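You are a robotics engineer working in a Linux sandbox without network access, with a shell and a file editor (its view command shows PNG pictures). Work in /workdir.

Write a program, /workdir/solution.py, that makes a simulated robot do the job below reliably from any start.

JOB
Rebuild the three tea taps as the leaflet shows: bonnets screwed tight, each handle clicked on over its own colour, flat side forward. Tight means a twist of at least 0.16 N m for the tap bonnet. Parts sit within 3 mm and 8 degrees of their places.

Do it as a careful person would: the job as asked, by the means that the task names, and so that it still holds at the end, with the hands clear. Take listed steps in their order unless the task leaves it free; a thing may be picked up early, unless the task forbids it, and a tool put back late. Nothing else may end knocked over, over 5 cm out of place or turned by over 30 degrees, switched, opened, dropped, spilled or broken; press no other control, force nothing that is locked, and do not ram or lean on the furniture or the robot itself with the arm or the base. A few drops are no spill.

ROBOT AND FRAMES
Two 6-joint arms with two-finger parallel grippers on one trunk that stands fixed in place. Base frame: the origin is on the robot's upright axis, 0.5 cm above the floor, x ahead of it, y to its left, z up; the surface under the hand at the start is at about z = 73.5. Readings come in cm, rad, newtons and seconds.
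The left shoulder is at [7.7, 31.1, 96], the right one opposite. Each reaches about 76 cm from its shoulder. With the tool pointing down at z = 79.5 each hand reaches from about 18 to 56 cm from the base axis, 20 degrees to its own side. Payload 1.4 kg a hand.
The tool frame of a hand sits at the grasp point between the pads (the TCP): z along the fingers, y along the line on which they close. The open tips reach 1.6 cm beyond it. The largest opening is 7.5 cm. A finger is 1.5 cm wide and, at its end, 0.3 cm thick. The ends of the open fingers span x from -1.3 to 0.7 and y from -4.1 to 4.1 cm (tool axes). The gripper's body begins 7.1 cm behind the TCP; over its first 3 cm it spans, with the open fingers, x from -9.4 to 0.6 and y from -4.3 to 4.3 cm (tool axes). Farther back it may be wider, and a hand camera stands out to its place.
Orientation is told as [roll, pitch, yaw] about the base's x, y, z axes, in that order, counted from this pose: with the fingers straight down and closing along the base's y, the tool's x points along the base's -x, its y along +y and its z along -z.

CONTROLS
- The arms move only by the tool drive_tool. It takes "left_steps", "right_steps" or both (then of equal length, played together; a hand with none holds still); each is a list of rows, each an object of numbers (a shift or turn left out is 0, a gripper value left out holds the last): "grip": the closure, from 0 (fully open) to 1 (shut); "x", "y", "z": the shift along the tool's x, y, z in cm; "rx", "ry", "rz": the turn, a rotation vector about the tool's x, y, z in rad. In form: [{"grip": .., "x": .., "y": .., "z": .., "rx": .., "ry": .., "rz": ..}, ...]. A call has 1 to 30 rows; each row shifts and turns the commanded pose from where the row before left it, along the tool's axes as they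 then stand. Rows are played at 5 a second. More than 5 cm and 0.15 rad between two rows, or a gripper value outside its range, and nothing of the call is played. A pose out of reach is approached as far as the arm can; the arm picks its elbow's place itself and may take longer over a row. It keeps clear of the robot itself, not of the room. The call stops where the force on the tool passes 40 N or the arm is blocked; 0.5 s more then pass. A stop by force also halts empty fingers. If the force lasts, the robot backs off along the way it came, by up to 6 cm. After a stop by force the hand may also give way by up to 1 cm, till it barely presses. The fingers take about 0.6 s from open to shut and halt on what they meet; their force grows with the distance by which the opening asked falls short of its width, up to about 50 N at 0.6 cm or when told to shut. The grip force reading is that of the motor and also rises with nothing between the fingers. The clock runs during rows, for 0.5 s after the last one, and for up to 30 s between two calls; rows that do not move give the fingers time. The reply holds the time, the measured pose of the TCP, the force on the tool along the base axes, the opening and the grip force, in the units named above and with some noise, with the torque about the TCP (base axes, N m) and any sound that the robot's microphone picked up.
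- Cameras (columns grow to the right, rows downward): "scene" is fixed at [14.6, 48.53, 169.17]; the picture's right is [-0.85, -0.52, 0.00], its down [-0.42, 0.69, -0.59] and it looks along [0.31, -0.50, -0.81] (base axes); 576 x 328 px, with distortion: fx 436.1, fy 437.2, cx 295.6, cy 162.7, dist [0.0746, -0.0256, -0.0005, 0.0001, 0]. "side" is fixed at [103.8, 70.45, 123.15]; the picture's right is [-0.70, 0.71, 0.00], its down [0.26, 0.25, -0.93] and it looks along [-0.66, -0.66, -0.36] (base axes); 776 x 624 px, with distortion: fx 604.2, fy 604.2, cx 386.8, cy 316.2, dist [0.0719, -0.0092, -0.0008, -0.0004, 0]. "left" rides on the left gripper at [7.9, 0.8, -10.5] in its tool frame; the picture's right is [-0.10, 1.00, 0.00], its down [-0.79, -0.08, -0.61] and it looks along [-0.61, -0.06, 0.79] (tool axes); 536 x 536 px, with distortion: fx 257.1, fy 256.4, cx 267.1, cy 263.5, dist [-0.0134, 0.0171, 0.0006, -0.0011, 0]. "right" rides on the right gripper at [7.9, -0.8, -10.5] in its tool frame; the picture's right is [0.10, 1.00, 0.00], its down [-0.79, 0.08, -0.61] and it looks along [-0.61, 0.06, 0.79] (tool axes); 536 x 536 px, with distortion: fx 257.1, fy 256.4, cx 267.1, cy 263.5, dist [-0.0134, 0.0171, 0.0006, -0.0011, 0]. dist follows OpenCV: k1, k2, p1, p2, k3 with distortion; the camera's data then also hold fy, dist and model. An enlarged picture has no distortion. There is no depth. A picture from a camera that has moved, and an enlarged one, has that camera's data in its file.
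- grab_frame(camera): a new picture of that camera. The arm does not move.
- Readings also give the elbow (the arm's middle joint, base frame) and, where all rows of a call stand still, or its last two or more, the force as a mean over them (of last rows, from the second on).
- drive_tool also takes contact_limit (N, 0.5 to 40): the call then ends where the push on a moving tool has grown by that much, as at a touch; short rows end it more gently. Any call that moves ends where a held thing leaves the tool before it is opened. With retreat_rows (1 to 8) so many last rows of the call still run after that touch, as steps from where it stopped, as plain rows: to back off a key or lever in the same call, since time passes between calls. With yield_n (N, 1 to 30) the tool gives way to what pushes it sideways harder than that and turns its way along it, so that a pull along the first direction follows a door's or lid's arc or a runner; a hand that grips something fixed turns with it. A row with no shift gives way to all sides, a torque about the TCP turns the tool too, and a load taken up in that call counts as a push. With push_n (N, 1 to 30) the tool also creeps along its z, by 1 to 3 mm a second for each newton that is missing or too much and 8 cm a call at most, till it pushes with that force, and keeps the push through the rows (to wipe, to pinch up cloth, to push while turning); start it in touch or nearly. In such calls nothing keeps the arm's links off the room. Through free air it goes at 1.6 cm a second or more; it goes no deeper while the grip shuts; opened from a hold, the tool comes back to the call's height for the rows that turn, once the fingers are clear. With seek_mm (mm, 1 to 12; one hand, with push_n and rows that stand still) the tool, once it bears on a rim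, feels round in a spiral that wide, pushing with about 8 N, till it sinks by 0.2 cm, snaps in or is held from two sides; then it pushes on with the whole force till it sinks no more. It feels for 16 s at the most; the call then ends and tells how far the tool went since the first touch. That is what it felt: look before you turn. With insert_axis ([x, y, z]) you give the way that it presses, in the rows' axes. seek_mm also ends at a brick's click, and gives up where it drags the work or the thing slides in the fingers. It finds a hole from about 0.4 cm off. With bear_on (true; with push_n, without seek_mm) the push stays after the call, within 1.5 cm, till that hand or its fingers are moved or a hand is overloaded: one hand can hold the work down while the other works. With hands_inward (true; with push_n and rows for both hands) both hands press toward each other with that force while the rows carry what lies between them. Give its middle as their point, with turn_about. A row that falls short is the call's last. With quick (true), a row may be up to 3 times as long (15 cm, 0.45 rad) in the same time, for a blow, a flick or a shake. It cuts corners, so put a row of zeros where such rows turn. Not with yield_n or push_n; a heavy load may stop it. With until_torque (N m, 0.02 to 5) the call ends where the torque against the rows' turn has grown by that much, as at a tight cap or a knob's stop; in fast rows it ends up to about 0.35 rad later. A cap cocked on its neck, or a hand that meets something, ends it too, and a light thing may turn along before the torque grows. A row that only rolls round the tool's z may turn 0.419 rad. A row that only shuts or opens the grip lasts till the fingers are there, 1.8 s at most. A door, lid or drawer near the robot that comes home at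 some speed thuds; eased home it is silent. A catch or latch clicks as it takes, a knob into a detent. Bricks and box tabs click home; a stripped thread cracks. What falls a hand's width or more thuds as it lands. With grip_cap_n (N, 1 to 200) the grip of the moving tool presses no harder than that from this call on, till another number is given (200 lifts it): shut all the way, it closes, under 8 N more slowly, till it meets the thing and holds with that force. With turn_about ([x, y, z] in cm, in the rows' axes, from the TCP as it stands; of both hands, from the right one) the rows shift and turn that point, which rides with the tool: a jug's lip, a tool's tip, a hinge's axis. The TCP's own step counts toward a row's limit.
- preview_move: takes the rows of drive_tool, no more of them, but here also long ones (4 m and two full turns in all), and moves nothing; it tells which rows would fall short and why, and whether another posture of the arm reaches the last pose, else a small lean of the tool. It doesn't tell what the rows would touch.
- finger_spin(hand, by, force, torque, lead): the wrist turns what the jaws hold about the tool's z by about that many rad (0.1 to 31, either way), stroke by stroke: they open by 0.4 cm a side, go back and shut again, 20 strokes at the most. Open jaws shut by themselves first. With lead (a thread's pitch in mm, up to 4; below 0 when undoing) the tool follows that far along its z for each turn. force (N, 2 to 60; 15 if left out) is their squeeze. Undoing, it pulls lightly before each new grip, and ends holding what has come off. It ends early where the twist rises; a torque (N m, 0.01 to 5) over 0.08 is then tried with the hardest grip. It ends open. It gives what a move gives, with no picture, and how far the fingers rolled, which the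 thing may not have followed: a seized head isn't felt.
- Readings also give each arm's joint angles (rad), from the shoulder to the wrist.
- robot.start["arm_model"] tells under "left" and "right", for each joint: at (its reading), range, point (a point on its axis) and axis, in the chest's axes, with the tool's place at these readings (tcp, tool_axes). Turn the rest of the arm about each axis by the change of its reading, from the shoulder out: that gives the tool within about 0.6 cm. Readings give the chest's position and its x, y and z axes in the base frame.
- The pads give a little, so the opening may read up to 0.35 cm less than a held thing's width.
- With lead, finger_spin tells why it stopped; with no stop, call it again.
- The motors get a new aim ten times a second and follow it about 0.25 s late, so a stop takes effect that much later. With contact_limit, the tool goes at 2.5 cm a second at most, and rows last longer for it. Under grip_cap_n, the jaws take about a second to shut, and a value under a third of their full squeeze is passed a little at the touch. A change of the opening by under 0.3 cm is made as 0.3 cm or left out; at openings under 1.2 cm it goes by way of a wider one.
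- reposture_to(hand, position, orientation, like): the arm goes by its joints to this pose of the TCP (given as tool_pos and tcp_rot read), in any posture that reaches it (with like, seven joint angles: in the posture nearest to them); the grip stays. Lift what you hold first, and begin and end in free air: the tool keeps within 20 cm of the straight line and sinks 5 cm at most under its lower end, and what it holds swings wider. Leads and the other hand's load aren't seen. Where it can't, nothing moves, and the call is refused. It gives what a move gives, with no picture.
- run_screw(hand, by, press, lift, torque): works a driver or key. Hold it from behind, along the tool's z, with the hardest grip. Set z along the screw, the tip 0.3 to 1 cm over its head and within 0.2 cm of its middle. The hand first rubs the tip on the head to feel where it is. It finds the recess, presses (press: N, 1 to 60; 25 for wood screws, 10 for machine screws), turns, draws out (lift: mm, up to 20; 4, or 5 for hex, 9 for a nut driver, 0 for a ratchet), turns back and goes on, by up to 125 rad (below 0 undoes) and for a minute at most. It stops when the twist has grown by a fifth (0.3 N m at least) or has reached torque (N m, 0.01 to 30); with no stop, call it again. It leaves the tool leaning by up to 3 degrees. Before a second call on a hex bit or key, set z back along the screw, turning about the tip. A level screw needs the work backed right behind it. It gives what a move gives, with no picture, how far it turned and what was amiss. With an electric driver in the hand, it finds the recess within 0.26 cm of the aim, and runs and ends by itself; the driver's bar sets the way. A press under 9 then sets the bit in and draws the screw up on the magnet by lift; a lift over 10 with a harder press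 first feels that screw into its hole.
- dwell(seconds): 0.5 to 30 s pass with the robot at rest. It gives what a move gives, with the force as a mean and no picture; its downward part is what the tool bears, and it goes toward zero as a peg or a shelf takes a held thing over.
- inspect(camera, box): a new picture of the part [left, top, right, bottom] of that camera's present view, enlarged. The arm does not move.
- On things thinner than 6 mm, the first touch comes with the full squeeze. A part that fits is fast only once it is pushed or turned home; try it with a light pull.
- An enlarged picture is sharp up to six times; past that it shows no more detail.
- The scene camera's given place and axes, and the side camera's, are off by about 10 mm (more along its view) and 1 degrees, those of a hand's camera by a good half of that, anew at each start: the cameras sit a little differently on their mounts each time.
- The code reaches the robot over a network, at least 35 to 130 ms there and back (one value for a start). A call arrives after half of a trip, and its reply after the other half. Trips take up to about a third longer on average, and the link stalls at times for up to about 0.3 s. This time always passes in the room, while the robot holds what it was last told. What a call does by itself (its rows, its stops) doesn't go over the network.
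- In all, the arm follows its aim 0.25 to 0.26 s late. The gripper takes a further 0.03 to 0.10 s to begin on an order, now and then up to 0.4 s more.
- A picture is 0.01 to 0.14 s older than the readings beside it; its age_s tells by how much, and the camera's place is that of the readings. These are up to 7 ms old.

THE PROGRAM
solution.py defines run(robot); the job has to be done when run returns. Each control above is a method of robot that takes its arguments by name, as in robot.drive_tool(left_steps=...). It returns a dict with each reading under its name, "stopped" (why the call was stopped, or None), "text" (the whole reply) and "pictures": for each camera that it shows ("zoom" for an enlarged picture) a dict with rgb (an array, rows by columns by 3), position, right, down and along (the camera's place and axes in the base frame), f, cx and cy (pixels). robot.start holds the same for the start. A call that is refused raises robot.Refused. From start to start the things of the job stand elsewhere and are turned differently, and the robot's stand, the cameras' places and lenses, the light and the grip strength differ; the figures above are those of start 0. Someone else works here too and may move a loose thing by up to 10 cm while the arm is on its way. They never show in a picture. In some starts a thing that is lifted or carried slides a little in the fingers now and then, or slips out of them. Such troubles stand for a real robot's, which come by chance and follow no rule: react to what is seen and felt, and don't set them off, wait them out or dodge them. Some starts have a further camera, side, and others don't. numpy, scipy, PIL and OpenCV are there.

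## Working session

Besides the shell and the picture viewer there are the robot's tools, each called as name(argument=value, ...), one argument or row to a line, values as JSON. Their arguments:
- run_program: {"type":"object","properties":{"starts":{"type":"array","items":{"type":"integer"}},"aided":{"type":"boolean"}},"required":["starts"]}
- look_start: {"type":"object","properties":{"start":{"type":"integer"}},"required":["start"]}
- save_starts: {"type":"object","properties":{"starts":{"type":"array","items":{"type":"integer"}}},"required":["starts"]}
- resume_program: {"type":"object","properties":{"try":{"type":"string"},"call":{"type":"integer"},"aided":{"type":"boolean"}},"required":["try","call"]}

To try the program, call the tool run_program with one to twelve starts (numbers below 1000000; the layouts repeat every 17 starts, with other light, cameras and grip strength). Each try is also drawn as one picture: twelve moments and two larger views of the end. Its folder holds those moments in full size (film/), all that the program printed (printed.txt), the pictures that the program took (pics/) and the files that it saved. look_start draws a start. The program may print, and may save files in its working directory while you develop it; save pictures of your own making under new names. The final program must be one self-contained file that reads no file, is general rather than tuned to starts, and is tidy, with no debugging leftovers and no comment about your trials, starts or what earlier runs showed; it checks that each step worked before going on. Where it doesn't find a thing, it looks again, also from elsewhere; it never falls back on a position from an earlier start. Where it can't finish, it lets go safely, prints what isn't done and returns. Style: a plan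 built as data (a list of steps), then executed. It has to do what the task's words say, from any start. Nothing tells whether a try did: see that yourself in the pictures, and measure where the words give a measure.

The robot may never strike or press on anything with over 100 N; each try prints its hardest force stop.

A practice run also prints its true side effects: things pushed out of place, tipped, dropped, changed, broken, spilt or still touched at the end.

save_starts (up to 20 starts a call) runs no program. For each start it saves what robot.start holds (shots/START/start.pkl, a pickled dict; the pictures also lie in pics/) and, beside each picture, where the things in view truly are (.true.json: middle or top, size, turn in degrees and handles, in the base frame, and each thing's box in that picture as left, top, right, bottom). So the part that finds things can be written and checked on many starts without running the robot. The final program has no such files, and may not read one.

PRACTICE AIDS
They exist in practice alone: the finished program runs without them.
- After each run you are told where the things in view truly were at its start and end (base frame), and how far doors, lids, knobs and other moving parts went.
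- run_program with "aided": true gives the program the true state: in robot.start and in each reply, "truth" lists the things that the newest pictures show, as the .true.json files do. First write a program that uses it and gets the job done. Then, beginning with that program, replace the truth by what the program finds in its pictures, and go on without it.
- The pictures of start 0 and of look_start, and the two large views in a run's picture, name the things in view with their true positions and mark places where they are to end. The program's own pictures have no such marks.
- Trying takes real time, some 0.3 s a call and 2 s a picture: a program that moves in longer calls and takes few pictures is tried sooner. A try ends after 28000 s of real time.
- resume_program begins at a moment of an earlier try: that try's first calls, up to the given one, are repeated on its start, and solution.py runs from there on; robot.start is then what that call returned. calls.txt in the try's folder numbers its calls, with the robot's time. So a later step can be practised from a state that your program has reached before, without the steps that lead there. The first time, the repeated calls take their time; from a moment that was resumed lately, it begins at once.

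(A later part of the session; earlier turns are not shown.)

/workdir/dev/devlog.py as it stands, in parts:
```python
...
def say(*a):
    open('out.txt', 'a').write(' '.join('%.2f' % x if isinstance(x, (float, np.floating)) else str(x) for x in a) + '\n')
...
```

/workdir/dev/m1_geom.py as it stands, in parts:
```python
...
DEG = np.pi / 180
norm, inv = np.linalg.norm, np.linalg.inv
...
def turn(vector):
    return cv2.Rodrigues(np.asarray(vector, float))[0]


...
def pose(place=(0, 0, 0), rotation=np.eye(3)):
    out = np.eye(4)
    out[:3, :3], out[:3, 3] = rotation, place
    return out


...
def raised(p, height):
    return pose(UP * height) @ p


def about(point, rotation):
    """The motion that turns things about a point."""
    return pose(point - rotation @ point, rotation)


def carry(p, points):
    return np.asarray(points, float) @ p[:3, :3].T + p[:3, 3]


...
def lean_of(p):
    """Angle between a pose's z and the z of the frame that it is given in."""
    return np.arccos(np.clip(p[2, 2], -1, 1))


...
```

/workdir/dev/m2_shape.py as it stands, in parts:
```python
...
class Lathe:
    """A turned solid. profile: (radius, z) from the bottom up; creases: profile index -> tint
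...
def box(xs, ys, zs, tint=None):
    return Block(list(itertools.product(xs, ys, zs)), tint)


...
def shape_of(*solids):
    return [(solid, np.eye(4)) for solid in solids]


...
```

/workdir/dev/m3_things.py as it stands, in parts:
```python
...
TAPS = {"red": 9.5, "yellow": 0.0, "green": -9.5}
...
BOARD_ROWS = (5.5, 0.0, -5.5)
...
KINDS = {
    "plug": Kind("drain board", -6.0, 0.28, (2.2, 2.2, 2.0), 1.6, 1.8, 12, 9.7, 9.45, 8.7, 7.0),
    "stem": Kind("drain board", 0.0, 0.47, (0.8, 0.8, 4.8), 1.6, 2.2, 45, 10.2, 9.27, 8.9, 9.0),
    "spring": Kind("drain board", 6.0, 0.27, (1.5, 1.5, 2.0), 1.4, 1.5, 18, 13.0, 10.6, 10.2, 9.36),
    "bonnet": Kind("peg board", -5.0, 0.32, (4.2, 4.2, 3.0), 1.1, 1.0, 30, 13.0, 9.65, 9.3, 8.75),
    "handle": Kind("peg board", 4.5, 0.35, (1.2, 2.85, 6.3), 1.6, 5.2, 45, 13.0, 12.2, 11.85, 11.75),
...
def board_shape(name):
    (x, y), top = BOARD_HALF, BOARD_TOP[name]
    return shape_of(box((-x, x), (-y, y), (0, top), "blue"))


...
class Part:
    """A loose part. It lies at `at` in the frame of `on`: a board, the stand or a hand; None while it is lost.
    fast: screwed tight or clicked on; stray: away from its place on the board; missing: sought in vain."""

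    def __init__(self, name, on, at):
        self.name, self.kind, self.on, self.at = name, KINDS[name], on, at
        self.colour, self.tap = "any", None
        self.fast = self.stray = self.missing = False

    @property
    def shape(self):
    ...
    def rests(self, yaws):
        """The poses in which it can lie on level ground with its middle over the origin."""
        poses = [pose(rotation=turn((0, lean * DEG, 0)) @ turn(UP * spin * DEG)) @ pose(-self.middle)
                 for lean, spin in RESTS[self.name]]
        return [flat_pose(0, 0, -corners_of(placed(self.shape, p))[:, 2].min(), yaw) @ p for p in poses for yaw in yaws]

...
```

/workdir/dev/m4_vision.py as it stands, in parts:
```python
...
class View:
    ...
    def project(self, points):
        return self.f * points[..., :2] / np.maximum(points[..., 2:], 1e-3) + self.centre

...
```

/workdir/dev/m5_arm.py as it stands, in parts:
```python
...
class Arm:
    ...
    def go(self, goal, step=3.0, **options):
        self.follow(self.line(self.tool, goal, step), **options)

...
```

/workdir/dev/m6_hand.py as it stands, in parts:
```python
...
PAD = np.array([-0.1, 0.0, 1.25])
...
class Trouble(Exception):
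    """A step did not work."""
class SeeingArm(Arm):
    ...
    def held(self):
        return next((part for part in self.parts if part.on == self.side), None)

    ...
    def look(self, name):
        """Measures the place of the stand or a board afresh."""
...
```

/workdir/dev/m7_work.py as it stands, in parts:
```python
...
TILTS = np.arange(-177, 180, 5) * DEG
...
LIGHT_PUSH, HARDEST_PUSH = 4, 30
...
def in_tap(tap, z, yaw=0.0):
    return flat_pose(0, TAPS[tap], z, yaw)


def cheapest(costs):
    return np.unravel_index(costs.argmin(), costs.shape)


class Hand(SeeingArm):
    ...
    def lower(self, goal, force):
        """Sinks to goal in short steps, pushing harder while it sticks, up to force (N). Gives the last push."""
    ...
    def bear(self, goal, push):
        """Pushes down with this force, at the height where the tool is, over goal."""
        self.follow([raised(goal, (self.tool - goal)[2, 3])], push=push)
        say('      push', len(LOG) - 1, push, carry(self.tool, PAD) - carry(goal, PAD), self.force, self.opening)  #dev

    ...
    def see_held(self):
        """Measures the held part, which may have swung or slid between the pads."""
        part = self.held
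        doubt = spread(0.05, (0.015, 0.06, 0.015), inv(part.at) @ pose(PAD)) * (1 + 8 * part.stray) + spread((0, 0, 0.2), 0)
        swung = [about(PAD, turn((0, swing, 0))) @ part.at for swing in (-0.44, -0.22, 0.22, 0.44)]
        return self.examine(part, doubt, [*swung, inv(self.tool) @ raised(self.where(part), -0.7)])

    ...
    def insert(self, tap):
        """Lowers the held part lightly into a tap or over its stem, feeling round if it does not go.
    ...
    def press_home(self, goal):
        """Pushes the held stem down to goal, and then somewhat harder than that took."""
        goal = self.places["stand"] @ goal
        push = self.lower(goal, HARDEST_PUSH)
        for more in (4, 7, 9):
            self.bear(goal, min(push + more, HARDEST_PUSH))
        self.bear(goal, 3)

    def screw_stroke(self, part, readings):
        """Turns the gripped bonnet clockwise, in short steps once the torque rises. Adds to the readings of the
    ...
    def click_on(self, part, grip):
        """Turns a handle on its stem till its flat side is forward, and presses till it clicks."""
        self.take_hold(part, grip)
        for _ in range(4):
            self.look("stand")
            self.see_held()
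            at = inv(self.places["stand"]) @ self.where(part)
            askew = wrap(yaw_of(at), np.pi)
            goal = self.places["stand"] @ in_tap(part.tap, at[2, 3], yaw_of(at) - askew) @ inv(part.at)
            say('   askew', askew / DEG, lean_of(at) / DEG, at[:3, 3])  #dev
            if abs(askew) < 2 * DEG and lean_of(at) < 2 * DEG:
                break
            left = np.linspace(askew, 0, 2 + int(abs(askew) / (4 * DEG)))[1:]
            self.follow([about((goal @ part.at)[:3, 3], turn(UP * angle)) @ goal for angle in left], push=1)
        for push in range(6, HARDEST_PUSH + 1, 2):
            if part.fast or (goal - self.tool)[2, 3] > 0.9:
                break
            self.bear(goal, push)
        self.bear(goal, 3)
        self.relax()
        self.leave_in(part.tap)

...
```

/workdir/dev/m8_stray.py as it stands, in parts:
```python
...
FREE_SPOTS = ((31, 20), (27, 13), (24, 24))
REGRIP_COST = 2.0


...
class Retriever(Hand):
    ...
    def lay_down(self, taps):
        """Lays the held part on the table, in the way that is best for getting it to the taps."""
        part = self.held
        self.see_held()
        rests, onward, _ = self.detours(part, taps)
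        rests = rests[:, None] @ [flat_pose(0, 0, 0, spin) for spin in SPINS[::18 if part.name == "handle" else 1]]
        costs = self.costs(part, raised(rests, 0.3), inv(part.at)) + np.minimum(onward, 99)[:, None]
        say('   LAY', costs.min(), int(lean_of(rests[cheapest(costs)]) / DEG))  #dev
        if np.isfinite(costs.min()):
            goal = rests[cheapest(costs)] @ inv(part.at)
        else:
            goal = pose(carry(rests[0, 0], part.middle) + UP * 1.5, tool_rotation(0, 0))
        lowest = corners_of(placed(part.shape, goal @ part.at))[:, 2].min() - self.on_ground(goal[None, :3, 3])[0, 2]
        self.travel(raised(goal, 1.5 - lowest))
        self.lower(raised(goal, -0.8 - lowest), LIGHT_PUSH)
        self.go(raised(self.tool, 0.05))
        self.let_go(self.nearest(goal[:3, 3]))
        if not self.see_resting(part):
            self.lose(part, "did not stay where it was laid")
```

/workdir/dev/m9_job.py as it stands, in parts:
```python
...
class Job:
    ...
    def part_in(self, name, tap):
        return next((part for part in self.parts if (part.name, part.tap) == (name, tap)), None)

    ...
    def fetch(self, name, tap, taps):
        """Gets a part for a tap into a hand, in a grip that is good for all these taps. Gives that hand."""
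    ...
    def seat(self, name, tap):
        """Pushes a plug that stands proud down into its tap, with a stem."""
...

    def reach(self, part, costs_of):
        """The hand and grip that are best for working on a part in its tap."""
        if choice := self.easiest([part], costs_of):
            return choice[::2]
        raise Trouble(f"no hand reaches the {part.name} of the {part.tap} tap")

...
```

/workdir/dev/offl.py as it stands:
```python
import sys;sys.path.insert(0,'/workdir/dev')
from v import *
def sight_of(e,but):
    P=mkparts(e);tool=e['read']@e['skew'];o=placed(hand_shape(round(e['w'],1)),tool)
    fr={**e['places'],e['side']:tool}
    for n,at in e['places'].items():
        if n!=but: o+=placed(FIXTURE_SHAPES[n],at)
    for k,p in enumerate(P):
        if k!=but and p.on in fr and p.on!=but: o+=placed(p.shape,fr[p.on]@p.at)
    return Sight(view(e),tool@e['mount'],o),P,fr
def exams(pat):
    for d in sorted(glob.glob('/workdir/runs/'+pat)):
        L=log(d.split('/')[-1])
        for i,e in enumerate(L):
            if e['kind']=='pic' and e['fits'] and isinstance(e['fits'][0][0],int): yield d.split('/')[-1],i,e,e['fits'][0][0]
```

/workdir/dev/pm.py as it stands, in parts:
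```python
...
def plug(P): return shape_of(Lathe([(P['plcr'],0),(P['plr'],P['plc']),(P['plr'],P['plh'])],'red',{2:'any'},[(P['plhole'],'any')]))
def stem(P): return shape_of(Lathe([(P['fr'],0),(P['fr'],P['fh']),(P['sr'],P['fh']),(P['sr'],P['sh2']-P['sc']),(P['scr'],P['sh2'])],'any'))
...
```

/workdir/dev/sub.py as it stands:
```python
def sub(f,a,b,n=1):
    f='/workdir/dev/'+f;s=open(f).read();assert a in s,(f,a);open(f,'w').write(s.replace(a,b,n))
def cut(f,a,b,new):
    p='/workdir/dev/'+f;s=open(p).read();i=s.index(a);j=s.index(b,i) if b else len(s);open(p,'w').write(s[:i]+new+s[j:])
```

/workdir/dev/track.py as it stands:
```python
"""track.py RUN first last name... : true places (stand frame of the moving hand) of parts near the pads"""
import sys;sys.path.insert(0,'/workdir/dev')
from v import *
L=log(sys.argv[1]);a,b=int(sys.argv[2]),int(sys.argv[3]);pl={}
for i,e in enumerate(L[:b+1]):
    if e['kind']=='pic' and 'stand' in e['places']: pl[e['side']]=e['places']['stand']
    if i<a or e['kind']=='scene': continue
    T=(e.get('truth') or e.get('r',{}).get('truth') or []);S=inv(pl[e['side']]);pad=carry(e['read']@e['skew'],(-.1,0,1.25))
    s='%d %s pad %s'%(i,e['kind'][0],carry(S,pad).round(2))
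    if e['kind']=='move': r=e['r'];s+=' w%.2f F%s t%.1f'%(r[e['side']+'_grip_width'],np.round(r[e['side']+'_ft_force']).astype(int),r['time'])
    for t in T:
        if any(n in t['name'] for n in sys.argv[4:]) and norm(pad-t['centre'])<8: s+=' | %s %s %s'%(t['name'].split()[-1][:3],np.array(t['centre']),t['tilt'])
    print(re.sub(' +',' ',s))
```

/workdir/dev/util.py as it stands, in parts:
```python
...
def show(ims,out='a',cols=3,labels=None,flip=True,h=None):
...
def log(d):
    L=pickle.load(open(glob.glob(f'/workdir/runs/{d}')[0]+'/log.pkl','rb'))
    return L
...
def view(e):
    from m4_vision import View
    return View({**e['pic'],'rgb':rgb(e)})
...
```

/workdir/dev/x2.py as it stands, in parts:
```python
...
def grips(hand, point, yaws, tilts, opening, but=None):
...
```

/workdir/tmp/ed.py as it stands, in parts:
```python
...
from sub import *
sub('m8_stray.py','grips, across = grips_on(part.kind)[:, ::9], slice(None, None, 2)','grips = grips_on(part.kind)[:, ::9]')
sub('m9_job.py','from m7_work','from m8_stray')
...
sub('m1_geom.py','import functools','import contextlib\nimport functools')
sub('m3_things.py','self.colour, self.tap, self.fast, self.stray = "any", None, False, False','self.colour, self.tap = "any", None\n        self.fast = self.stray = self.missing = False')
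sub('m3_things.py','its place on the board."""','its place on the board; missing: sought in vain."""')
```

```bash
cd /workdir; grep  "TROUBLE\|!!" runs/022*/out.txt | grep -v snap | cut -c10-170; python3 dev/brief.py '022_start112' +TROUBLE +SEARCH +LAY| cut -c1-900
```

```text
start112/out.txt:TROUBLE 198 the plug sticks in the yellow tap
start112/out.txt:TROUBLE 227 the plug sticks in the yellow tap
start112/out.txt:TROUBLE 259 the plug sticks in the yellow tap
start112/out.txt:TROUBLE 284 the plug sticks in the yellow tap
start112/out.txt:TROUBLE 313 the plug sticks in the yellow tap
start112/out.txt:TROUBLE 343 the plug sticks in the yellow tap
start112/out.txt:TROUBLE 429 the plug sticks in the green tap
start112/out.txt:TROUBLE 459 the plug sticks in the green tap
start112/out.txt:TROUBLE 487 the plug sticks in the green tap
start112/out.txt:TROUBLE 512 the plug sticks in the green tap
start112/out.txt:   !! 651 735.80 stopped in row 1 (left hand): the held thing left the tool; the commanded pose is now the measured one None
start112/out.txt:TROUBLE 652 the spring slipped out of the fingers
start113/out.txt:TROUBLE 255 the plug sticks in the green tap
start113/out.txt:TROUBLE 284 the plug sticks in the green tap
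start113/out.txt:TROUBLE 308 the plug sticks in the green tap
start113/out.txt:TROUBLE 334 the plug sticks in the green tap
start113/out.txt:TROUBLE 527 the spring has turned in the fingers
start113/out.txt:   !! 1040 1157.10 stopped in row 9 (right hand): the held thing left the tool; the commanded pose is now the measured one None
start113/out.txt:TROUBLE 1041 the bonnet slipped out of the fingers
start113/out.txt:   !! 1087 1220.60 stopped in row 1 (right hand): the force on the tool passed its limit at 40 N (the readings are from after the stop); the com
start114/out.txt:TROUBLE 199 the plug sticks in the yellow tap
start115/out.txt:TROUBLE 220 the plug sticks in the yellow tap
start115/out.txt:TROUBLE 321 the plug sticks in the green tap
start115/out.txt:TROUBLE 352 the plug sticks in the green tap
== 022_start112
167 seat plug yellow: e.75 e.73 LOWERED 0 0 11.13 p13 p16 p18 p3 e.19 NOW [.04 .02 9.2 ] 0 -40 TROUBLE 198 the plug sticks in the yellow tap
199 seat plug yellow #1: e.75 e.72 LOWERED 0 0 10.77 p7 p10 p12 p3 e.28 NOW [-.02 -.01 7.67] 1 -40 TROUBLE 227 the plug sticks in the yellow tap
228 seat plug yellow #2: e.74 e.71 LOWERED 0 0 9.46 p4 p7 p9 p3 e.32 NOW [-.04 -.03 7.71] 1 -40 TROUBLE 259 the plug sticks in the yellow tap
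260 seat plug yellow #3: e.74 e.70 LOWERED 0 0 9.60 p4 p7 p9 p3 e.21 NOW [-.04 -.03 7.71] 1 -40 TROUBLE 284 the plug sticks in the yellow tap
285 seat plug yellow #4: e.73 e.69 LOWERED 0 0 9.55 p5 p8 p10 p3 e.24 NOW [-.04 -.03 7.71] 1 -40 TROUBLE 313 the plug sticks in the yellow tap
314 seat plug yellow #5: e.72 e.70 LOWERED 0 0 9.47 p5 p8 p10 p3 e.42 NOW [-.02 . 7.73] 0 -40 TROUBLE 343 the plug sticks in the yellow tap e.74 LAY inf 99 e.33
369 seat plug green: SEARCH stem [-22.58 23.14 .35] e.27 SCAN 375 .64 93 [-.1 -.1 -.4] e.62 EASIEST left 4 48 0 .49 e.70 e.72 e.71 LOWERED 0 0 11.13 p15 p18 p20 p3 e.31 NOW [. .01 7.72] 1 -59 TROUBLE 429 the plug sticks in the green tap
430 seat plug green #1: e.71 e.69 LOWERED 0 0 9.60 p5 p8 p10 p3 e.29 NOW [-. .01 7.71] 1 -59 TROUBLE 459 the plug sticks in the green tap
460 seat plug green #2: e.73 e.70 LOWERED 0 0 9.62 p6 p9 p11 p3 e.18 NOW [-. .01 7.71] 1 -59 TROUBLE 487 the plug sticks in the green tap
488 seat plug green #3: e.73 e.70 LOWERED 0 0 9.48 p5 p8 p10 p3 e.22 NOW [-. .01 7.71] 1 -59 TROUBLE 512 the plug sticks in the green tap
602 fit spring green: EASIEST left 6 43 10 .48 e.48 e.53 e.54 LOWERED 0 0 9.94 !!stopped in row 1 (left hand): the held thing left the tool; the comman TROUBLE 652 the spring slipped out of the fingers
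653 fit spring green #1: SEARCH spring [.62 -9.98 10.34] e.39 EASIEST right 6 23 90 .14 e.44 e.53 e.46 LOWERED 0 0 10.22 e.45 e.71 NOW [.02 .02 9.02] 0 -50 e.46 NOW [.09 .03 9.3 ] 0 -59
```

```bash
cd /workdir && grep -n "examine.*plug stand" runs/022_start112/out.txt | sed -n 4,12p | cut -c1-200; python3 dev/v.py 022_start112 198 227 343 429; grep -A14 "press_home\|def seat" dev/old/r020/m7* dev/old/r020/m8* | cut -d- -f2- | head -50; python3 dev/track.py 022_start112 636 660 spring stem | cut -c1-200
```

```text
129:   examine 166 plug stand 0.54 44 moved [-0.02  0.14 -2.24] [-4.2  -1.58 -0.08] alt 2 TRUE [51.3, 5.9, 81.8] tilt 0 yaw -122.0 d [ 0.1 -0.2  0.2]
160:   examine 198 plug stand 0.19 55 moved [-0.06 -0.03 -1.47] [ 0.56 -0.26  0.01] alt 3 TRUE [50.9, -3.6, 81.8] tilt 0 yaw -133.0 d [ 0.1 -0.3  1. ]
186:   examine 227 plug stand 0.28 68 moved [-0.05 -0.05 -1.53] [ 1.4   1.03 -0.  ] alt 3 TRUE [50.9, -3.6, 81.8] tilt 0 yaw -135.0 d [ 0.1 -0.3  1. ]
211:   examine 259 plug stand 0.32 129 moved [-0.02  0.02  0.05] [-2.51  0.26  0.03] alt 0 TRUE [50.9, -3.6, 81.8] tilt 0 yaw -136.0 d [ 0.1 -0.3  1. ]
233:   examine 284 plug stand 0.21 87 moved [ 0.05 -0.01 -0.07] [ 1.26  1.33 -0.02] alt 3 TRUE [50.9, -3.6, 81.8] tilt 0 yaw -136.0 d [ 0.1 -0.3  1. ]
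255:   examine 313 plug stand 0.24 63 moved [ 0.01 -0.    0.  ] [ 1.79 -1.45  0.01] alt 3 TRUE [50.9, -3.6, 81.8] tilt 0 yaw -136.0 d [ 0.1 -0.3  1. ]
281:   examine 343 plug stand 0.42 117 moved [0.   0.   0.01] [ 1.51 -1.49  0.01] alt 3 TRUE [50.9, -3.7, 81.8] tilt 0 yaw -135.0 d [ 0.1 -0.3  1. ]
345:   examine 429 plug stand 0.31 79 moved [ 0.   -0.03 -1.49] [0.43 0.77 0.  ] alt 3 TRUE [50.5, -13.1, 81.8] tilt 0 yaw -153.0 d [-0.  -0.4  1.2]
368:   examine 459 plug stand 0.29 94 moved [-0.03  0.03 -0.01] [-1.79 -1.    0.  ] alt 3 TRUE [50.5, -13.1, 81.8] tilt 0 yaw -153.0 d [-0.1 -0.3  1.2]
dev/old/r020/m7_work.py:    def press_home(self, goal):
        """Pushes the held stem down to goal, and then somewhat harder than that took."""
        goal = self.places["stand"] @ goal
        push = self.lower(goal, HARDEST_PUSH)
        for more in (4, 7, 9):
            self.bear(goal, min(push + more, HARDEST_PUSH))
        self.bear(goal, 3)

    def twist_reading(self, axis):
        """The torque (N m) against a clockwise turn about the upright through this point."""
        return (self.torque + np.cross(self.tool[:3, 3] - axis, self.force) / 100)[2]

    def screw_stroke(self, part, span, readings):
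        """Turns the gripped bonnet clockwise by up to span, in short steps once the torque rises. Adds to the
        torque readings and tells whether it has come tight."""
636 m pad [ 0.12 -9.57 14.58] w1.44 F[ 2 -1 0] t724.2 | spr [ 50.6 -13.3 87.4] 0 | ste [ 50.5 -13.1 84.4] 2
637 m pad [-0.24 -9.26 13.32] w1.44 F[-2 2 0] t725.0 | spr [ 50.3 -12.9 86.3] 2 | ste [ 50.4 -13. 84.5] 5
638 m pad [-0.2 -9.3 12.59] w1.44 F[ 1 -1 1] t725.7 | spr [ 50.3 -12.9 85.4] 2 | ste [ 50.4 -13. 84.5] 5
639 m pad [ 0.18 -9.62 12.67] w1.44 F[ 1 -1 1] t726.5 | spr [ 50.7 -13.3 85.6] 0 | ste [ 50.6 -13.2 84.5] 4
640 m pad [-0.21 -9.29 11.79] w1.44 F[-1 0 0] t727.3 | spr [ 50.3 -12.9 84.7] 1 | ste [ 50.3 -12.9 84.5] 6
641 p pad [-0.21 -9.29 11.79] | spr [ 50.3 -12.9 84.7] 1 | ste [ 50.3 -12.9 84.5] 6
642 m pad [ 0.16 -9.61 11.72] w1.44 F[0 0 1] t728.5 | spr [ 50.6 -13.3 84.6] 1 | ste [ 50.6 -13.2 84.4] 1
643 m pad [ 0.09 -9.55 11.39] w1.44 F[0 0 1] t729.3 | spr [ 50.6 -13.2 84.3] 1 | ste [ 50.6 -13.2 84.4] 1
644 m pad [-0.07 -9.43 11.41] w1.44 F[-4 2 0] t730.2 | spr [ 50.4 -13.1 84.3] 1 | ste [ 50.5 -13.1 84.4] 1
645 m pad [ 0.14 -9.58 11.31] w1.44 F[-1 1 0] t731.0 | spr [ 50.6 -13.3 84.2] 0 | ste [ 50.6 -13.2 84.4] 1
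646 m pad [-0.04 -9.45 11.29] w1.44 F[-1 1 0] t731.8 | spr [ 50.4 -13.1 84.1] 1 | ste [ 50.5 -13.2 84.4] 1
647 m pad [ 0.03 -9.52 11.36] w1.44 F[-2 2 0] t732.6 | spr [ 50.5 -13.2 84.3] 1 | ste [ 50.5 -13.2 84.4] 1
648 m pad [ 0.02 -9.45 11.33] w1.44 F[-3 3 0] t733.4 | spr [ 50.5 -13.1 84.2] 1 | ste [ 50.5 -13.2 84.4] 1
649 m pad [ 0.21 -9.63 11.46] w1.44 F[-2 2 1] t734.1 | spr [ 50.7 -13.3 84.4] 0 | ste [ 50.6 -13.2 84.5] 3
650 m pad [-0.08 -9.39 11.33] w1.44 F[-2 2 -1] t734.9 | spr [ 50.4 -13. 84.2] 1 | ste [ 50.5 -13.1 84.5] 1
651 m pad [ 0.6 -9.97 12.1 ] w0.72 F[0 0 1] t735.8 | spr [ 50.5 -13. 84.1] 0 | ste [ 50.5 -13.1 84.4] 0
652 m pad [ 0.62 -9.99 12.18] w0.68 F[ 0 0 -1] t737.4 | spr [ 50.5 -13. 84.1] 0 | ste [ 50.5 -13.1 84.4] 0
653 m pad [ 0.59 -10.04 12.19] w0.68 F[-2 1 0] t738.1 | spr [ 50.5 -13. 84.1] 0 | ste [ 50.5 -13.1 84.4] 0
654 m pad [ 0.6 -10.04 12.19] w1.67 F[ 0 2 -1] t739.1 | spr [ 50.5 -13. 84.1] 0 | ste [ 50.5 -13.1 84.4] 0
655 m pad [ 0.5 -10. 16.76] w1.67 F[-1 2 -1] t741.3 | spr [ 50.5 -13. 84.1] 0 | ste [ 50.5 -13.1 84.4] 0
656 m pad [-22.73 -35.43 22.28] w7.49 F[1 0 1] t742.1
657 m pad [-22.73 -35.43 22.28] w7.49 F[1 0 1] t742.9
658 m pad [-22.74 -35.43 22.29] w7.49 F[-1 0 0] t743.7
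659 m pad [-24.5 40.32 22.09] w1.67 F[2 0 1] t750.3
660 m pad [-26.15 40.65 21.92] w1.67 F[1 1 0] t751.3grep: dev/old/r020/m8*: No such file or directory
```

View /workdir/tmp/a.png

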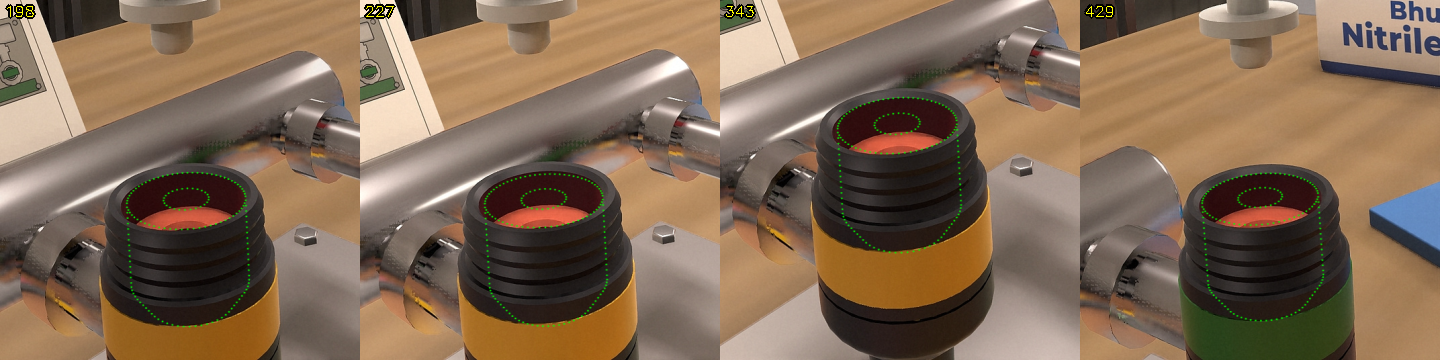

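```bash
cd /workdir && cat > tmp/q.py <<'E'
import sys;sys.path.insert(0,'/workdir/dev')
from v import *
L=log(sys.argv[1])
np.set_printoptions(precision=3,suppress=True,linewidth=200)
for i in range(int(sys.argv[2]),int(sys.argv[3])):
    e=L[i]
    if e['kind']=='move': print(i,'aim',e['aim'][:3,3].round(2),'read',e['read'][:3,3].round(2),'q',e['q'],'sag',(e['sag']*1000).round().astype(int))
E
python3 tmp/q.py 022_start112 640 654; grep -A22 "def seat" dev/old/r020/*.py | cut -d- -f2- | head -30;  python3 dev/brief.py '022_start113' +slipped +SEARCH +LAY +force +turned| cut -c1-900;  python3 dev/track.py 022_start113 1037 1043 bonnet | cut -c1-200; python3 dev/track.py 022_start113 1080 1090 bonnet | cut -c1-200
```

```text
640 aim [ 49.16 -12.42  86.06] read [ 49.75 -12.44  86.84] q [ 0.741  0.95   1.004  0.468  1.439 -0.102] sag [ 5 -1 -2 -2  0  2]
642 aim [ 49.68 -12.93  85.8 ] read [ 50.09 -12.76  86.75] q [ 0.741  0.955  1.011  0.436  1.439 -0.101] sag [ 5 -1 -2 -2  0  2]
643 aim [ 49.69 -12.92  85.45] read [ 50.02 -12.7   86.42] q [ 0.741  0.955  1.023  0.425  1.439 -0.101] sag [ 5 -1 -2 -2  0  2]
644 aim [ 49.82 -13.06  86.94] read [ 49.89 -12.57  86.45] q [ 0.741  0.955  1.015  0.444  1.439 -0.101] sag [ 5  0 -2 -2  0  2]
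645 aim [ 49.69 -12.93  85.48] read [ 50.08 -12.73  86.33] q [ 0.741  0.955  1.027  0.418  1.44  -0.101] sag [ 5  0 -2 -2  0  2]
646 aim [ 49.8  -13.1   87.19] read [ 49.91 -12.6   86.33] q [ 0.741  0.955  1.023  0.433  1.439 -0.101] sag [ 5  0 -3  0  0  1]
647 aim [ 49.82 -13.06  85.69] read [ 49.98 -12.66  86.39] q [ 0.741  0.956  1.02   0.431  1.439 -0.101] sag [ 5  0 -3  0  0  1]
648 aim [ 49.85 -13.09  87.22] read [ 49.97 -12.6   86.37] q [ 0.741  0.958  1.015  0.44   1.441 -0.101] sag [ 6  1 -2 -2  1  1]
649 aim [ 49.7  -13.06  86.03] read [ 50.14 -12.78  86.49] q [ 0.741  0.959  1.015  0.427  1.44  -0.102] sag [ 6  1 -2 -2  1  1]
650 aim [ 49.77 -13.1   87.5 ] read [ 49.87 -12.54  86.37] q [ 0.741  0.957  1.013  0.447  1.44  -0.102] sag [ 6  1  0 -2  1  1]
651 aim [ 49.65 -12.99  85.73] read [ 50.5  -13.12  87.1 ] q [ 0.741  0.951  1.019  0.4    1.439 -0.102] sag [ 6  1  0 -2  1  1]
652 aim [ 50.43 -13.19  87.1 ] read [ 50.52 -13.14  87.18] q [ 0.741  0.951  1.017  0.402  1.439 -0.102] sag [ 6  1  0 -2  1  1]
653 aim [ 50.31 -13.42  87.18] read [ 50.49 -13.19  87.19] q [ 0.742  0.951  1.016  0.402  1.439 -0.1  ] sag [ 6  1  0 -2  1  1]
dev/old/r020/m9_job.py:    def seat(self, name, tap):
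        """Pushes a plug that stands proud down into its tap, with a stem."""
        part = self.part_in(name, tap)
        if part.rise > 0.25:
            hand = self.fetch(self.spares("stem", tap), TAPS)
            hand.press_home(hand.insert(tap, part.rise))
            hand.go(raised(hand.tool, 5), step=0.5)
            hand.see_tap(tap)
        if part.rise > 0.25:
            raise Trouble(f"the plug sticks in the {tap} tap")

    def tighten(self, name, tap):
        part, count = self.part_in(name, tap), 10
        part.at = in_tap(tap, part.at[2, 3])

        def stroke_costs(hand):
            costs = hand.grip_costs(part, hand.where(part))
            return np.max([np.roll(costs, k, axis=1) for k in range(count)], axis=0)

        hand, tilt, spin = self.easiest(stroke_costs)
        tight = hand.screw(part, tilt, spin, np.ptp(SPINS[:count]))
        hand.see_tap(tap)
        say('   TIGHT', tight, part.at[:3, 3], lean_of(part.at) / DEG)  #dev
== 022_start113
486 fit spring yellow: EASIEST left 7 38 0 .36 e.56 e.51 e.49 LOWERED 0 0 10.05 e.44 TROUBLE 527 the spring has turned in the fingers
1025 fit bonnet green: EASIEST right 11 8 10 .19 e.43 !!stopped in row 9 (right hand): the held thing left the tool; the comma TROUBLE 1041 the bonnet slipped out of the fingers
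1042 fit bonnet green #1: SEARCH bonnet [-2.43 -27.16 7.94] e.17 SCAN 1053 .53 120 [.1 -.3 -.5] e.55 EASIEST right 11 -72 -180 2.85 e.44 e.43 e.45 !!stopped in row 1 (right hand): the force on the tool passed its limit LOWERED 0 0 9.41 e.46 NOW [-.05 -.02 9.43] 0 90
1037 m pad [ -9.91 -35.15 1.24] w4.07 F[0 0 1] t1151.5 | bon [ 37.2 -39.2 77. ] 0
1038 m pad [ -9.91 -35.15 1.23] w4.07 F[0 0 0] t1152.6 | bon [ 37.2 -39.2 77. ] 0
1039 m pad [-10.11 -35.09 4.14] w4.07 F[ 1 -1 -1] t1154.5 | bon [ 37. -39.2 79.9] 0
1040 m pad [ -2.44 -27.16 9. ] w2.12 F[-1 -1 0] t1157.1
1041 m pad [ -2.43 -27.16 9.03] w0.00 F[0 0 0] t1158.7
1042 m pad [-27. 42.89 20.83] w5.72 F[ 0 -1 0] t1159.4
1043 m pad [-26.97 42.9 20.84] w6.70 F[0 0 0] t1160.2
1080 m pad [ 0.16 -9.53 12.67] w4.07 F[ 0 0 -1] t1215.1 | bon [ 49.8 -15.6 88. ] 0
1081 m pad [-0.08 -9.51 12.28] w4.07 F[-2 1 0] t1215.8 | bon [ 49.6 -15.6 87.7] 1
1082 m pad [-0.14 -9.51 11.69] w4.07 F[-1 1 0] t1216.6 | bon [ 49.6 -15.6 87. ] 1
1083 m pad [ 0.07 -9.53 11.47] w4.07 F[-1 0 1] t1217.4 | bon [ 49.8 -15.6 86.8] 1
1084 m pad [ 0.09 -9.54 11.2 ] w4.07 F[0 0 0] t1218.2 | bon [ 49.8 -15.6 86.6] 0
1085 m pad [ 0.04 -9.53 10.91] w4.07 F[1 0 1] t1219.0 | bon [ 49.7 -15.6 86.2] 0
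1086 m pad [ 0.05 -9.56 10.55] w4.03 F[-1 1 -1] t1219.7 | bon [ 49.8 -15.9 85.9] 2
1087 m pad [-0.04 -9.55 10.47] w4.03 F[-2 1 0] t1220.6 | bon [ 49.6 -15.6 85.8] 3
1088 m pad [-0.06 -9.55 10.5 ] w4.03 F[0 0 0] t1222.2 | bon [ 49.6 -15.6 85.8] 3
1089 m pad [-0.02 -9.55 10.31] w4.03 F[-4 0 2] t1223.0 | bon [ 49.6 -15.7 85.7] 0
1090 m pad [-0.05 -9.55 10.34] w4.03 F[-2 1 2] t1223.8 | bon [ 49.6 -15.7 85.7] 0
```

```bash
cd /workdir && grep -n "look.*peg board" runs/022_start116/out.txt | tail -4 | cut -c1-80;  grep -n "look.*drain board" runs/022_start116/out.txt | tail -3 | cut -c1-80; cat > tmp/q2.py <<'E'
import sys;sys.path.insert(0,'/workdir/dev')
from offl import *
L=log('022_start116');ims=[]
for name,k in(('peg board',-3),('drain board',-3)):
    e=[e for e in L if e['kind']=='pic' and e['fits'] and e['fits'][0][0]==name][k]
    v=view(e);im=v.rgb.copy();cam=e['read']@e['skew']@e['mount'];at=e['fits'][0][1]
    im=cv2.resize(im,None,fx=2,fy=2,interpolation=cv2.INTER_CUBIC)
    if name=='peg board':
      for x in(-5,4.5):
        for y in BOARD_ROWS:
            for z in range(0,5):
                p=v.project(carry(inv(cam)@at,(x,y,.8+z)))*2+.5;cv2.circle(im,tuple(p.round().astype(int)),1,(255,0,0),-1)
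    ims.append(im)
show(ims,cols=2,h=800)
E
python3 tmp/q2.py
```

```text
862:   look 1175 peg board 0.68 323 shift [-0.03  0.   -0.  ] [ 0.01 -0.    0.  
914:   look 1243 peg board 0.76 199 shift [-0.36  0.01  0.41] [ 0.06  0.52 -0.26
915:   look 1245 peg board 0.75 221 shift [ 0.03 -0.28 -0.  ] [-0.04  0.1  -0.33
918:   look 1253 peg board 0.72 252 shift [0.02 0.01 0.03] [-0.09 -0.02  0.11]
347:   look 418 drain board 0.62 209 shift [-0.01 -0.04  0.06] [ 0.21 -0.17  0.1
350:   look 422 drain board 0.61 209 shift [ 0.18  0.   -0.02] [ 0.02  0.19 -0.1
352:   look 425 drain board 0.62 210 shift [0.03 0.02 0.06] [-0.02  0.09 -0.03]
```

View /workdir/tmp/a.png

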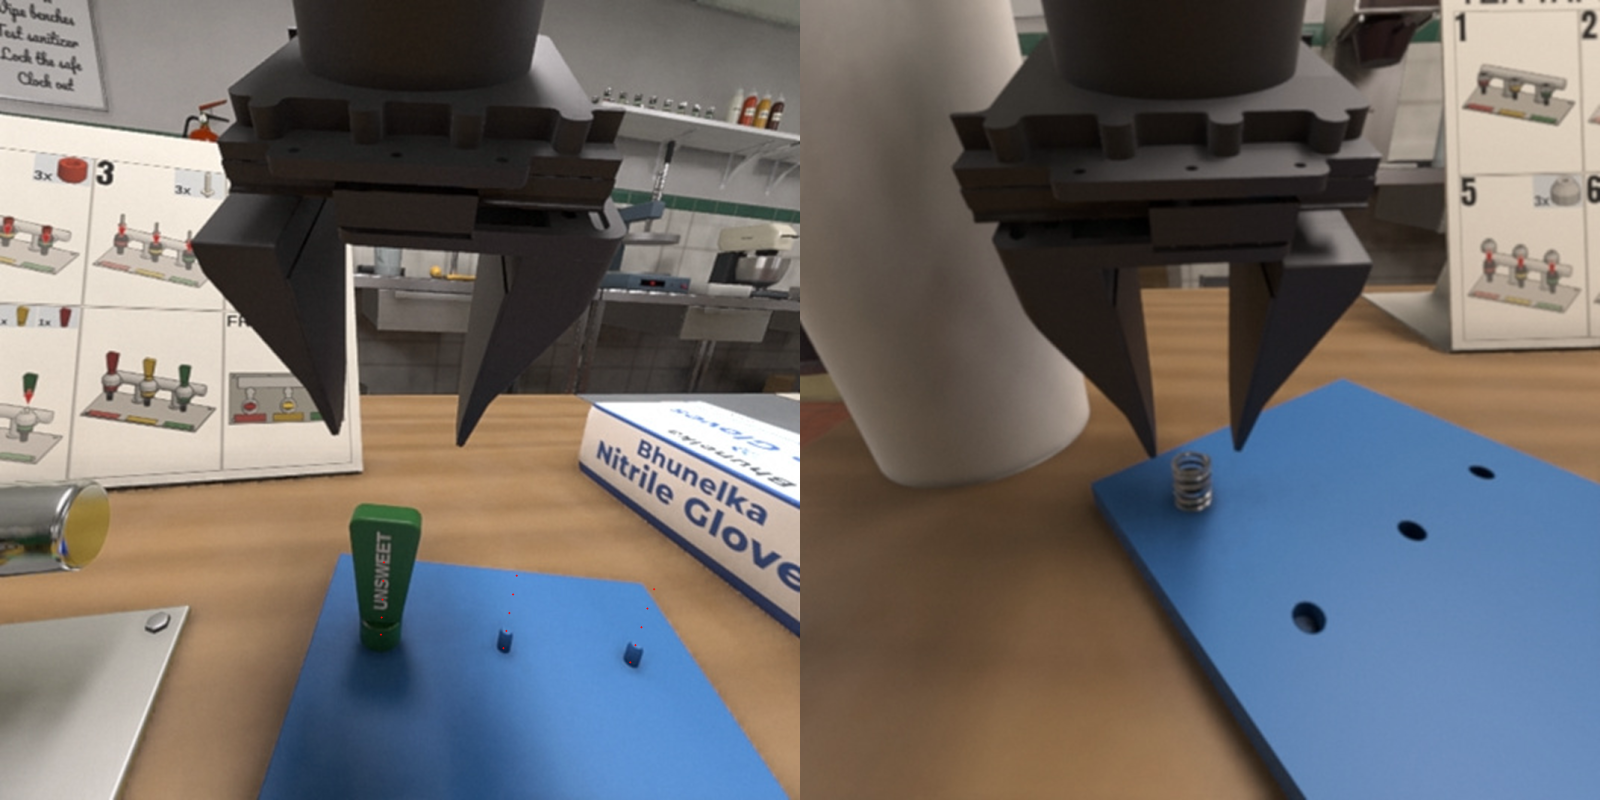

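```bash
cd /workdir && cat > tmp/e.py <<'E'
import sys;sys.path.insert(0,'/workdir/dev')
from sub import *
f='m7_work.py'
cut(f,'    def press_home(','    def screw_stroke(','''    def press_home(self, plug):
        """Pushes a plug down with the held stem, at last somewhat harder than that took, and notes how far it went."""
        goal = self.insert(plug.tap)
        goal = self.places["stand"] @ goal
        push = self.lower(goal, HARDEST_PUSH)
        for more in (4, 7, 9):
            self.bear(goal, min(push + more, HARDEST_PUSH))
        self.bear(goal, 3)
        self.look("stand")
        lowest = inv(self.places["stand"]) @ self.tool
        self.go(raised(self.tool, 5), step=0.5)
        self.see_held()
        plug.at = in_tap(plug.tap, (lowest @ self.held.at)[2, 3] - plug.kind.size[2])
        say('   PRESSED', plug.at[2, 3])  #dev

''')
f='m9_job.py'
cut(f,'    def seat(','    def reach(','''    def seat(self, name, tap):
        """Pushes a plug down to the bottom of its tap, with a stem."""
        part = self.part_in(name, tap)
        if not part.fast:
            self.fetch("stem", tap, TAPS).press_home(part)
            part.fast = not part.proud
        if not part.fast:
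            raise Trouble(f"the plug sticks in the {tap} tap")

''')
f='m3_things.py'
sub(f,'''    return shape_of(box((-x, x), (-y, y), (0, top), "blue"))
''','''    pegs = [(Lathe([(0.35, 0), (0.35, 1)], None), pose((KINDS["handle"].column, row, top))) for row in BOARD_ROWS]
    return shape_of(box((-x, x), (-y, y), (0, top), "blue")) + pegs * (name == "peg board")
''')
sub(f,"fast: screwed tight or clicked on;","fast: pushed, screwed or clicked home;")
f='m8_stray.py'
sub(f,'''        for _ in range(4):
            from_rests = (laying + from_grips).min((1, 2))
            from_grips = np.minimum(from_grips, REGRIP_COST + (laying + from_rests[:, None, None]).min(0))
''','''        tipping = laying.copy()
        tipping[:, :len(TILTS)] = np.min([np.roll(laying[:, :len(TILTS)], k, 1) + TIP_COST * abs(k) for k in TIPS], axis=0)
        for _ in range(4):
            from_rests = (laying + from_grips).min((1, 2))
            from_grips = np.minimum(from_grips, REGRIP_COST + (tipping + from_rests[:, None, None]).min(0))
''')
sub(f,'''REGRIP_COST = 2.0
''','''# A part may be let go some steps of tilt off the way it is to lie.
TIPS = np.array([-6, -4, -2, 0, 2, 4, 6])
REGRIP_COST, TIP_COST = 2.0, 0.3
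''')
cut(f,"        costs = self.costs(part, raised(rests, 0.3)","        else:",'''        grips = inv(part.at) @ [about(PAD, turn((0, k * np.ptp(TILTS[:2]), 0))) for k in TIPS]
        costs = self.costs(part, raised(rests, 0.3)[:, :, None], grips)
        costs += np.minimum(onward, 99)[:, None, None] + TIP_COST * abs(TIPS)
        *rest, grip = cheapest(costs)
        say('   LAY', costs.min(), int(lean_of(rests[*rest]) / DEG), TIPS[grip])  #dev
        if np.isfinite(costs.min()):
            goal = rests[tuple(rest)] @ grips[grip]
''')
E
python3 tmp/e.py && python3 dev/build.py dev && time OMP_NUM_THREADS=1 python3 dev/cover.py 1 16
```

```text
plug rests [[1.0, 1.0, 1.0, 1.0, 1.0, 1.0, 1.0, 1.0, 1.0, 1.0, 1.0, 1.0], [3.0, 2.0, 1.0, 1.0, 1.0, 1.0, 1.0, 1.0, 1.0, 2.0, 2.0, 3.0], [5.0, 5.0, 5.0, 5.0, 5.0, 5.0, 5.0, 5.0, 5.0, 5.0, 5.0, 5.0]]
   X(1,-10) X(2,1) r5 r4 d1 d1 X(3,-6) r5 r5 d2 X(0,-6) r5 r5 r6 r7 X(3,2) | 1.5 4.2
stem rests [[3.0, 2.0, 2.0, 1.0, 1.0, 1.0, 1.0, 1.0, 1.0, 2.0, 3.0, 3.0]]
   X(4,8) d2 X(0,9) r4 d3 r4 r5 r4E X(-4,2) X(0,2) X(3,-6) d2 r4 d2 | 1.4 2.0
spring rests [[1.0, 1.0, 1.0, 1.0, 1.0, 1.0, 1.0, 1.0, 1.0, 1.0, 1.0, 1.0], [3.0, 2.0, 1.0, 1.0, 1.0, 1.0, 1.0, 1.0, 1.0, 1.0, 3.0, 3.0]]
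   X(6,18) d1 X(11,18) d2 r5 r3 X(10,12) r4 d3 r4 X(9,20) X(1,7) d1 r5 | 1.1 2.7
bonnet rests [[1.0, 1.0, 1.0, 1.0, 1.0, 1.0, 1.0, 1.0, 1.0, 1.0, 1.0, 1.0], [3.0, 2.0, 1.0, 1.0, 1.0, 1.0, 1.0, 1.0, 1.0, 1.0, 3.0, 3.0], [4.0, 4.0, 4.0, 3.0, 3.0, 3.0, 3.0, 3.0, 3.0, 4.0, 4.0, 4.0], [5.0, 4.0, 5.0, 5.0, 4.0, 5.0, 5.0, 4.0, 5.0, 5.0, 4.0, 5.0]]
   d1 d2 d3 r4 r4 d1 r4 r4 r4 X(5,1) r4 r4 r4 d1 d1 | 1.3 4.5
handle rests [[4.0, 2.0, 2.0, 2.0, 1.0, 1.0, 1.0, 1.0, 1.0, 2.0, 3.0, 4.0], [4.0, 2.0, 1.0, 1.0, 1.0, 1.0, 1.0, 1.0, 1.0, 1.0, 3.0, 4.0]]
   r4 r4E X(-3,0) d1 d2 X(-4,-14) X(5,-12) X(6,-12) d2 d2 d3 r4 d3 d2 r4 r4E | 1.0 2.1
real	0m43.060s
user	0m42.694s
sys	0m0.348s
```

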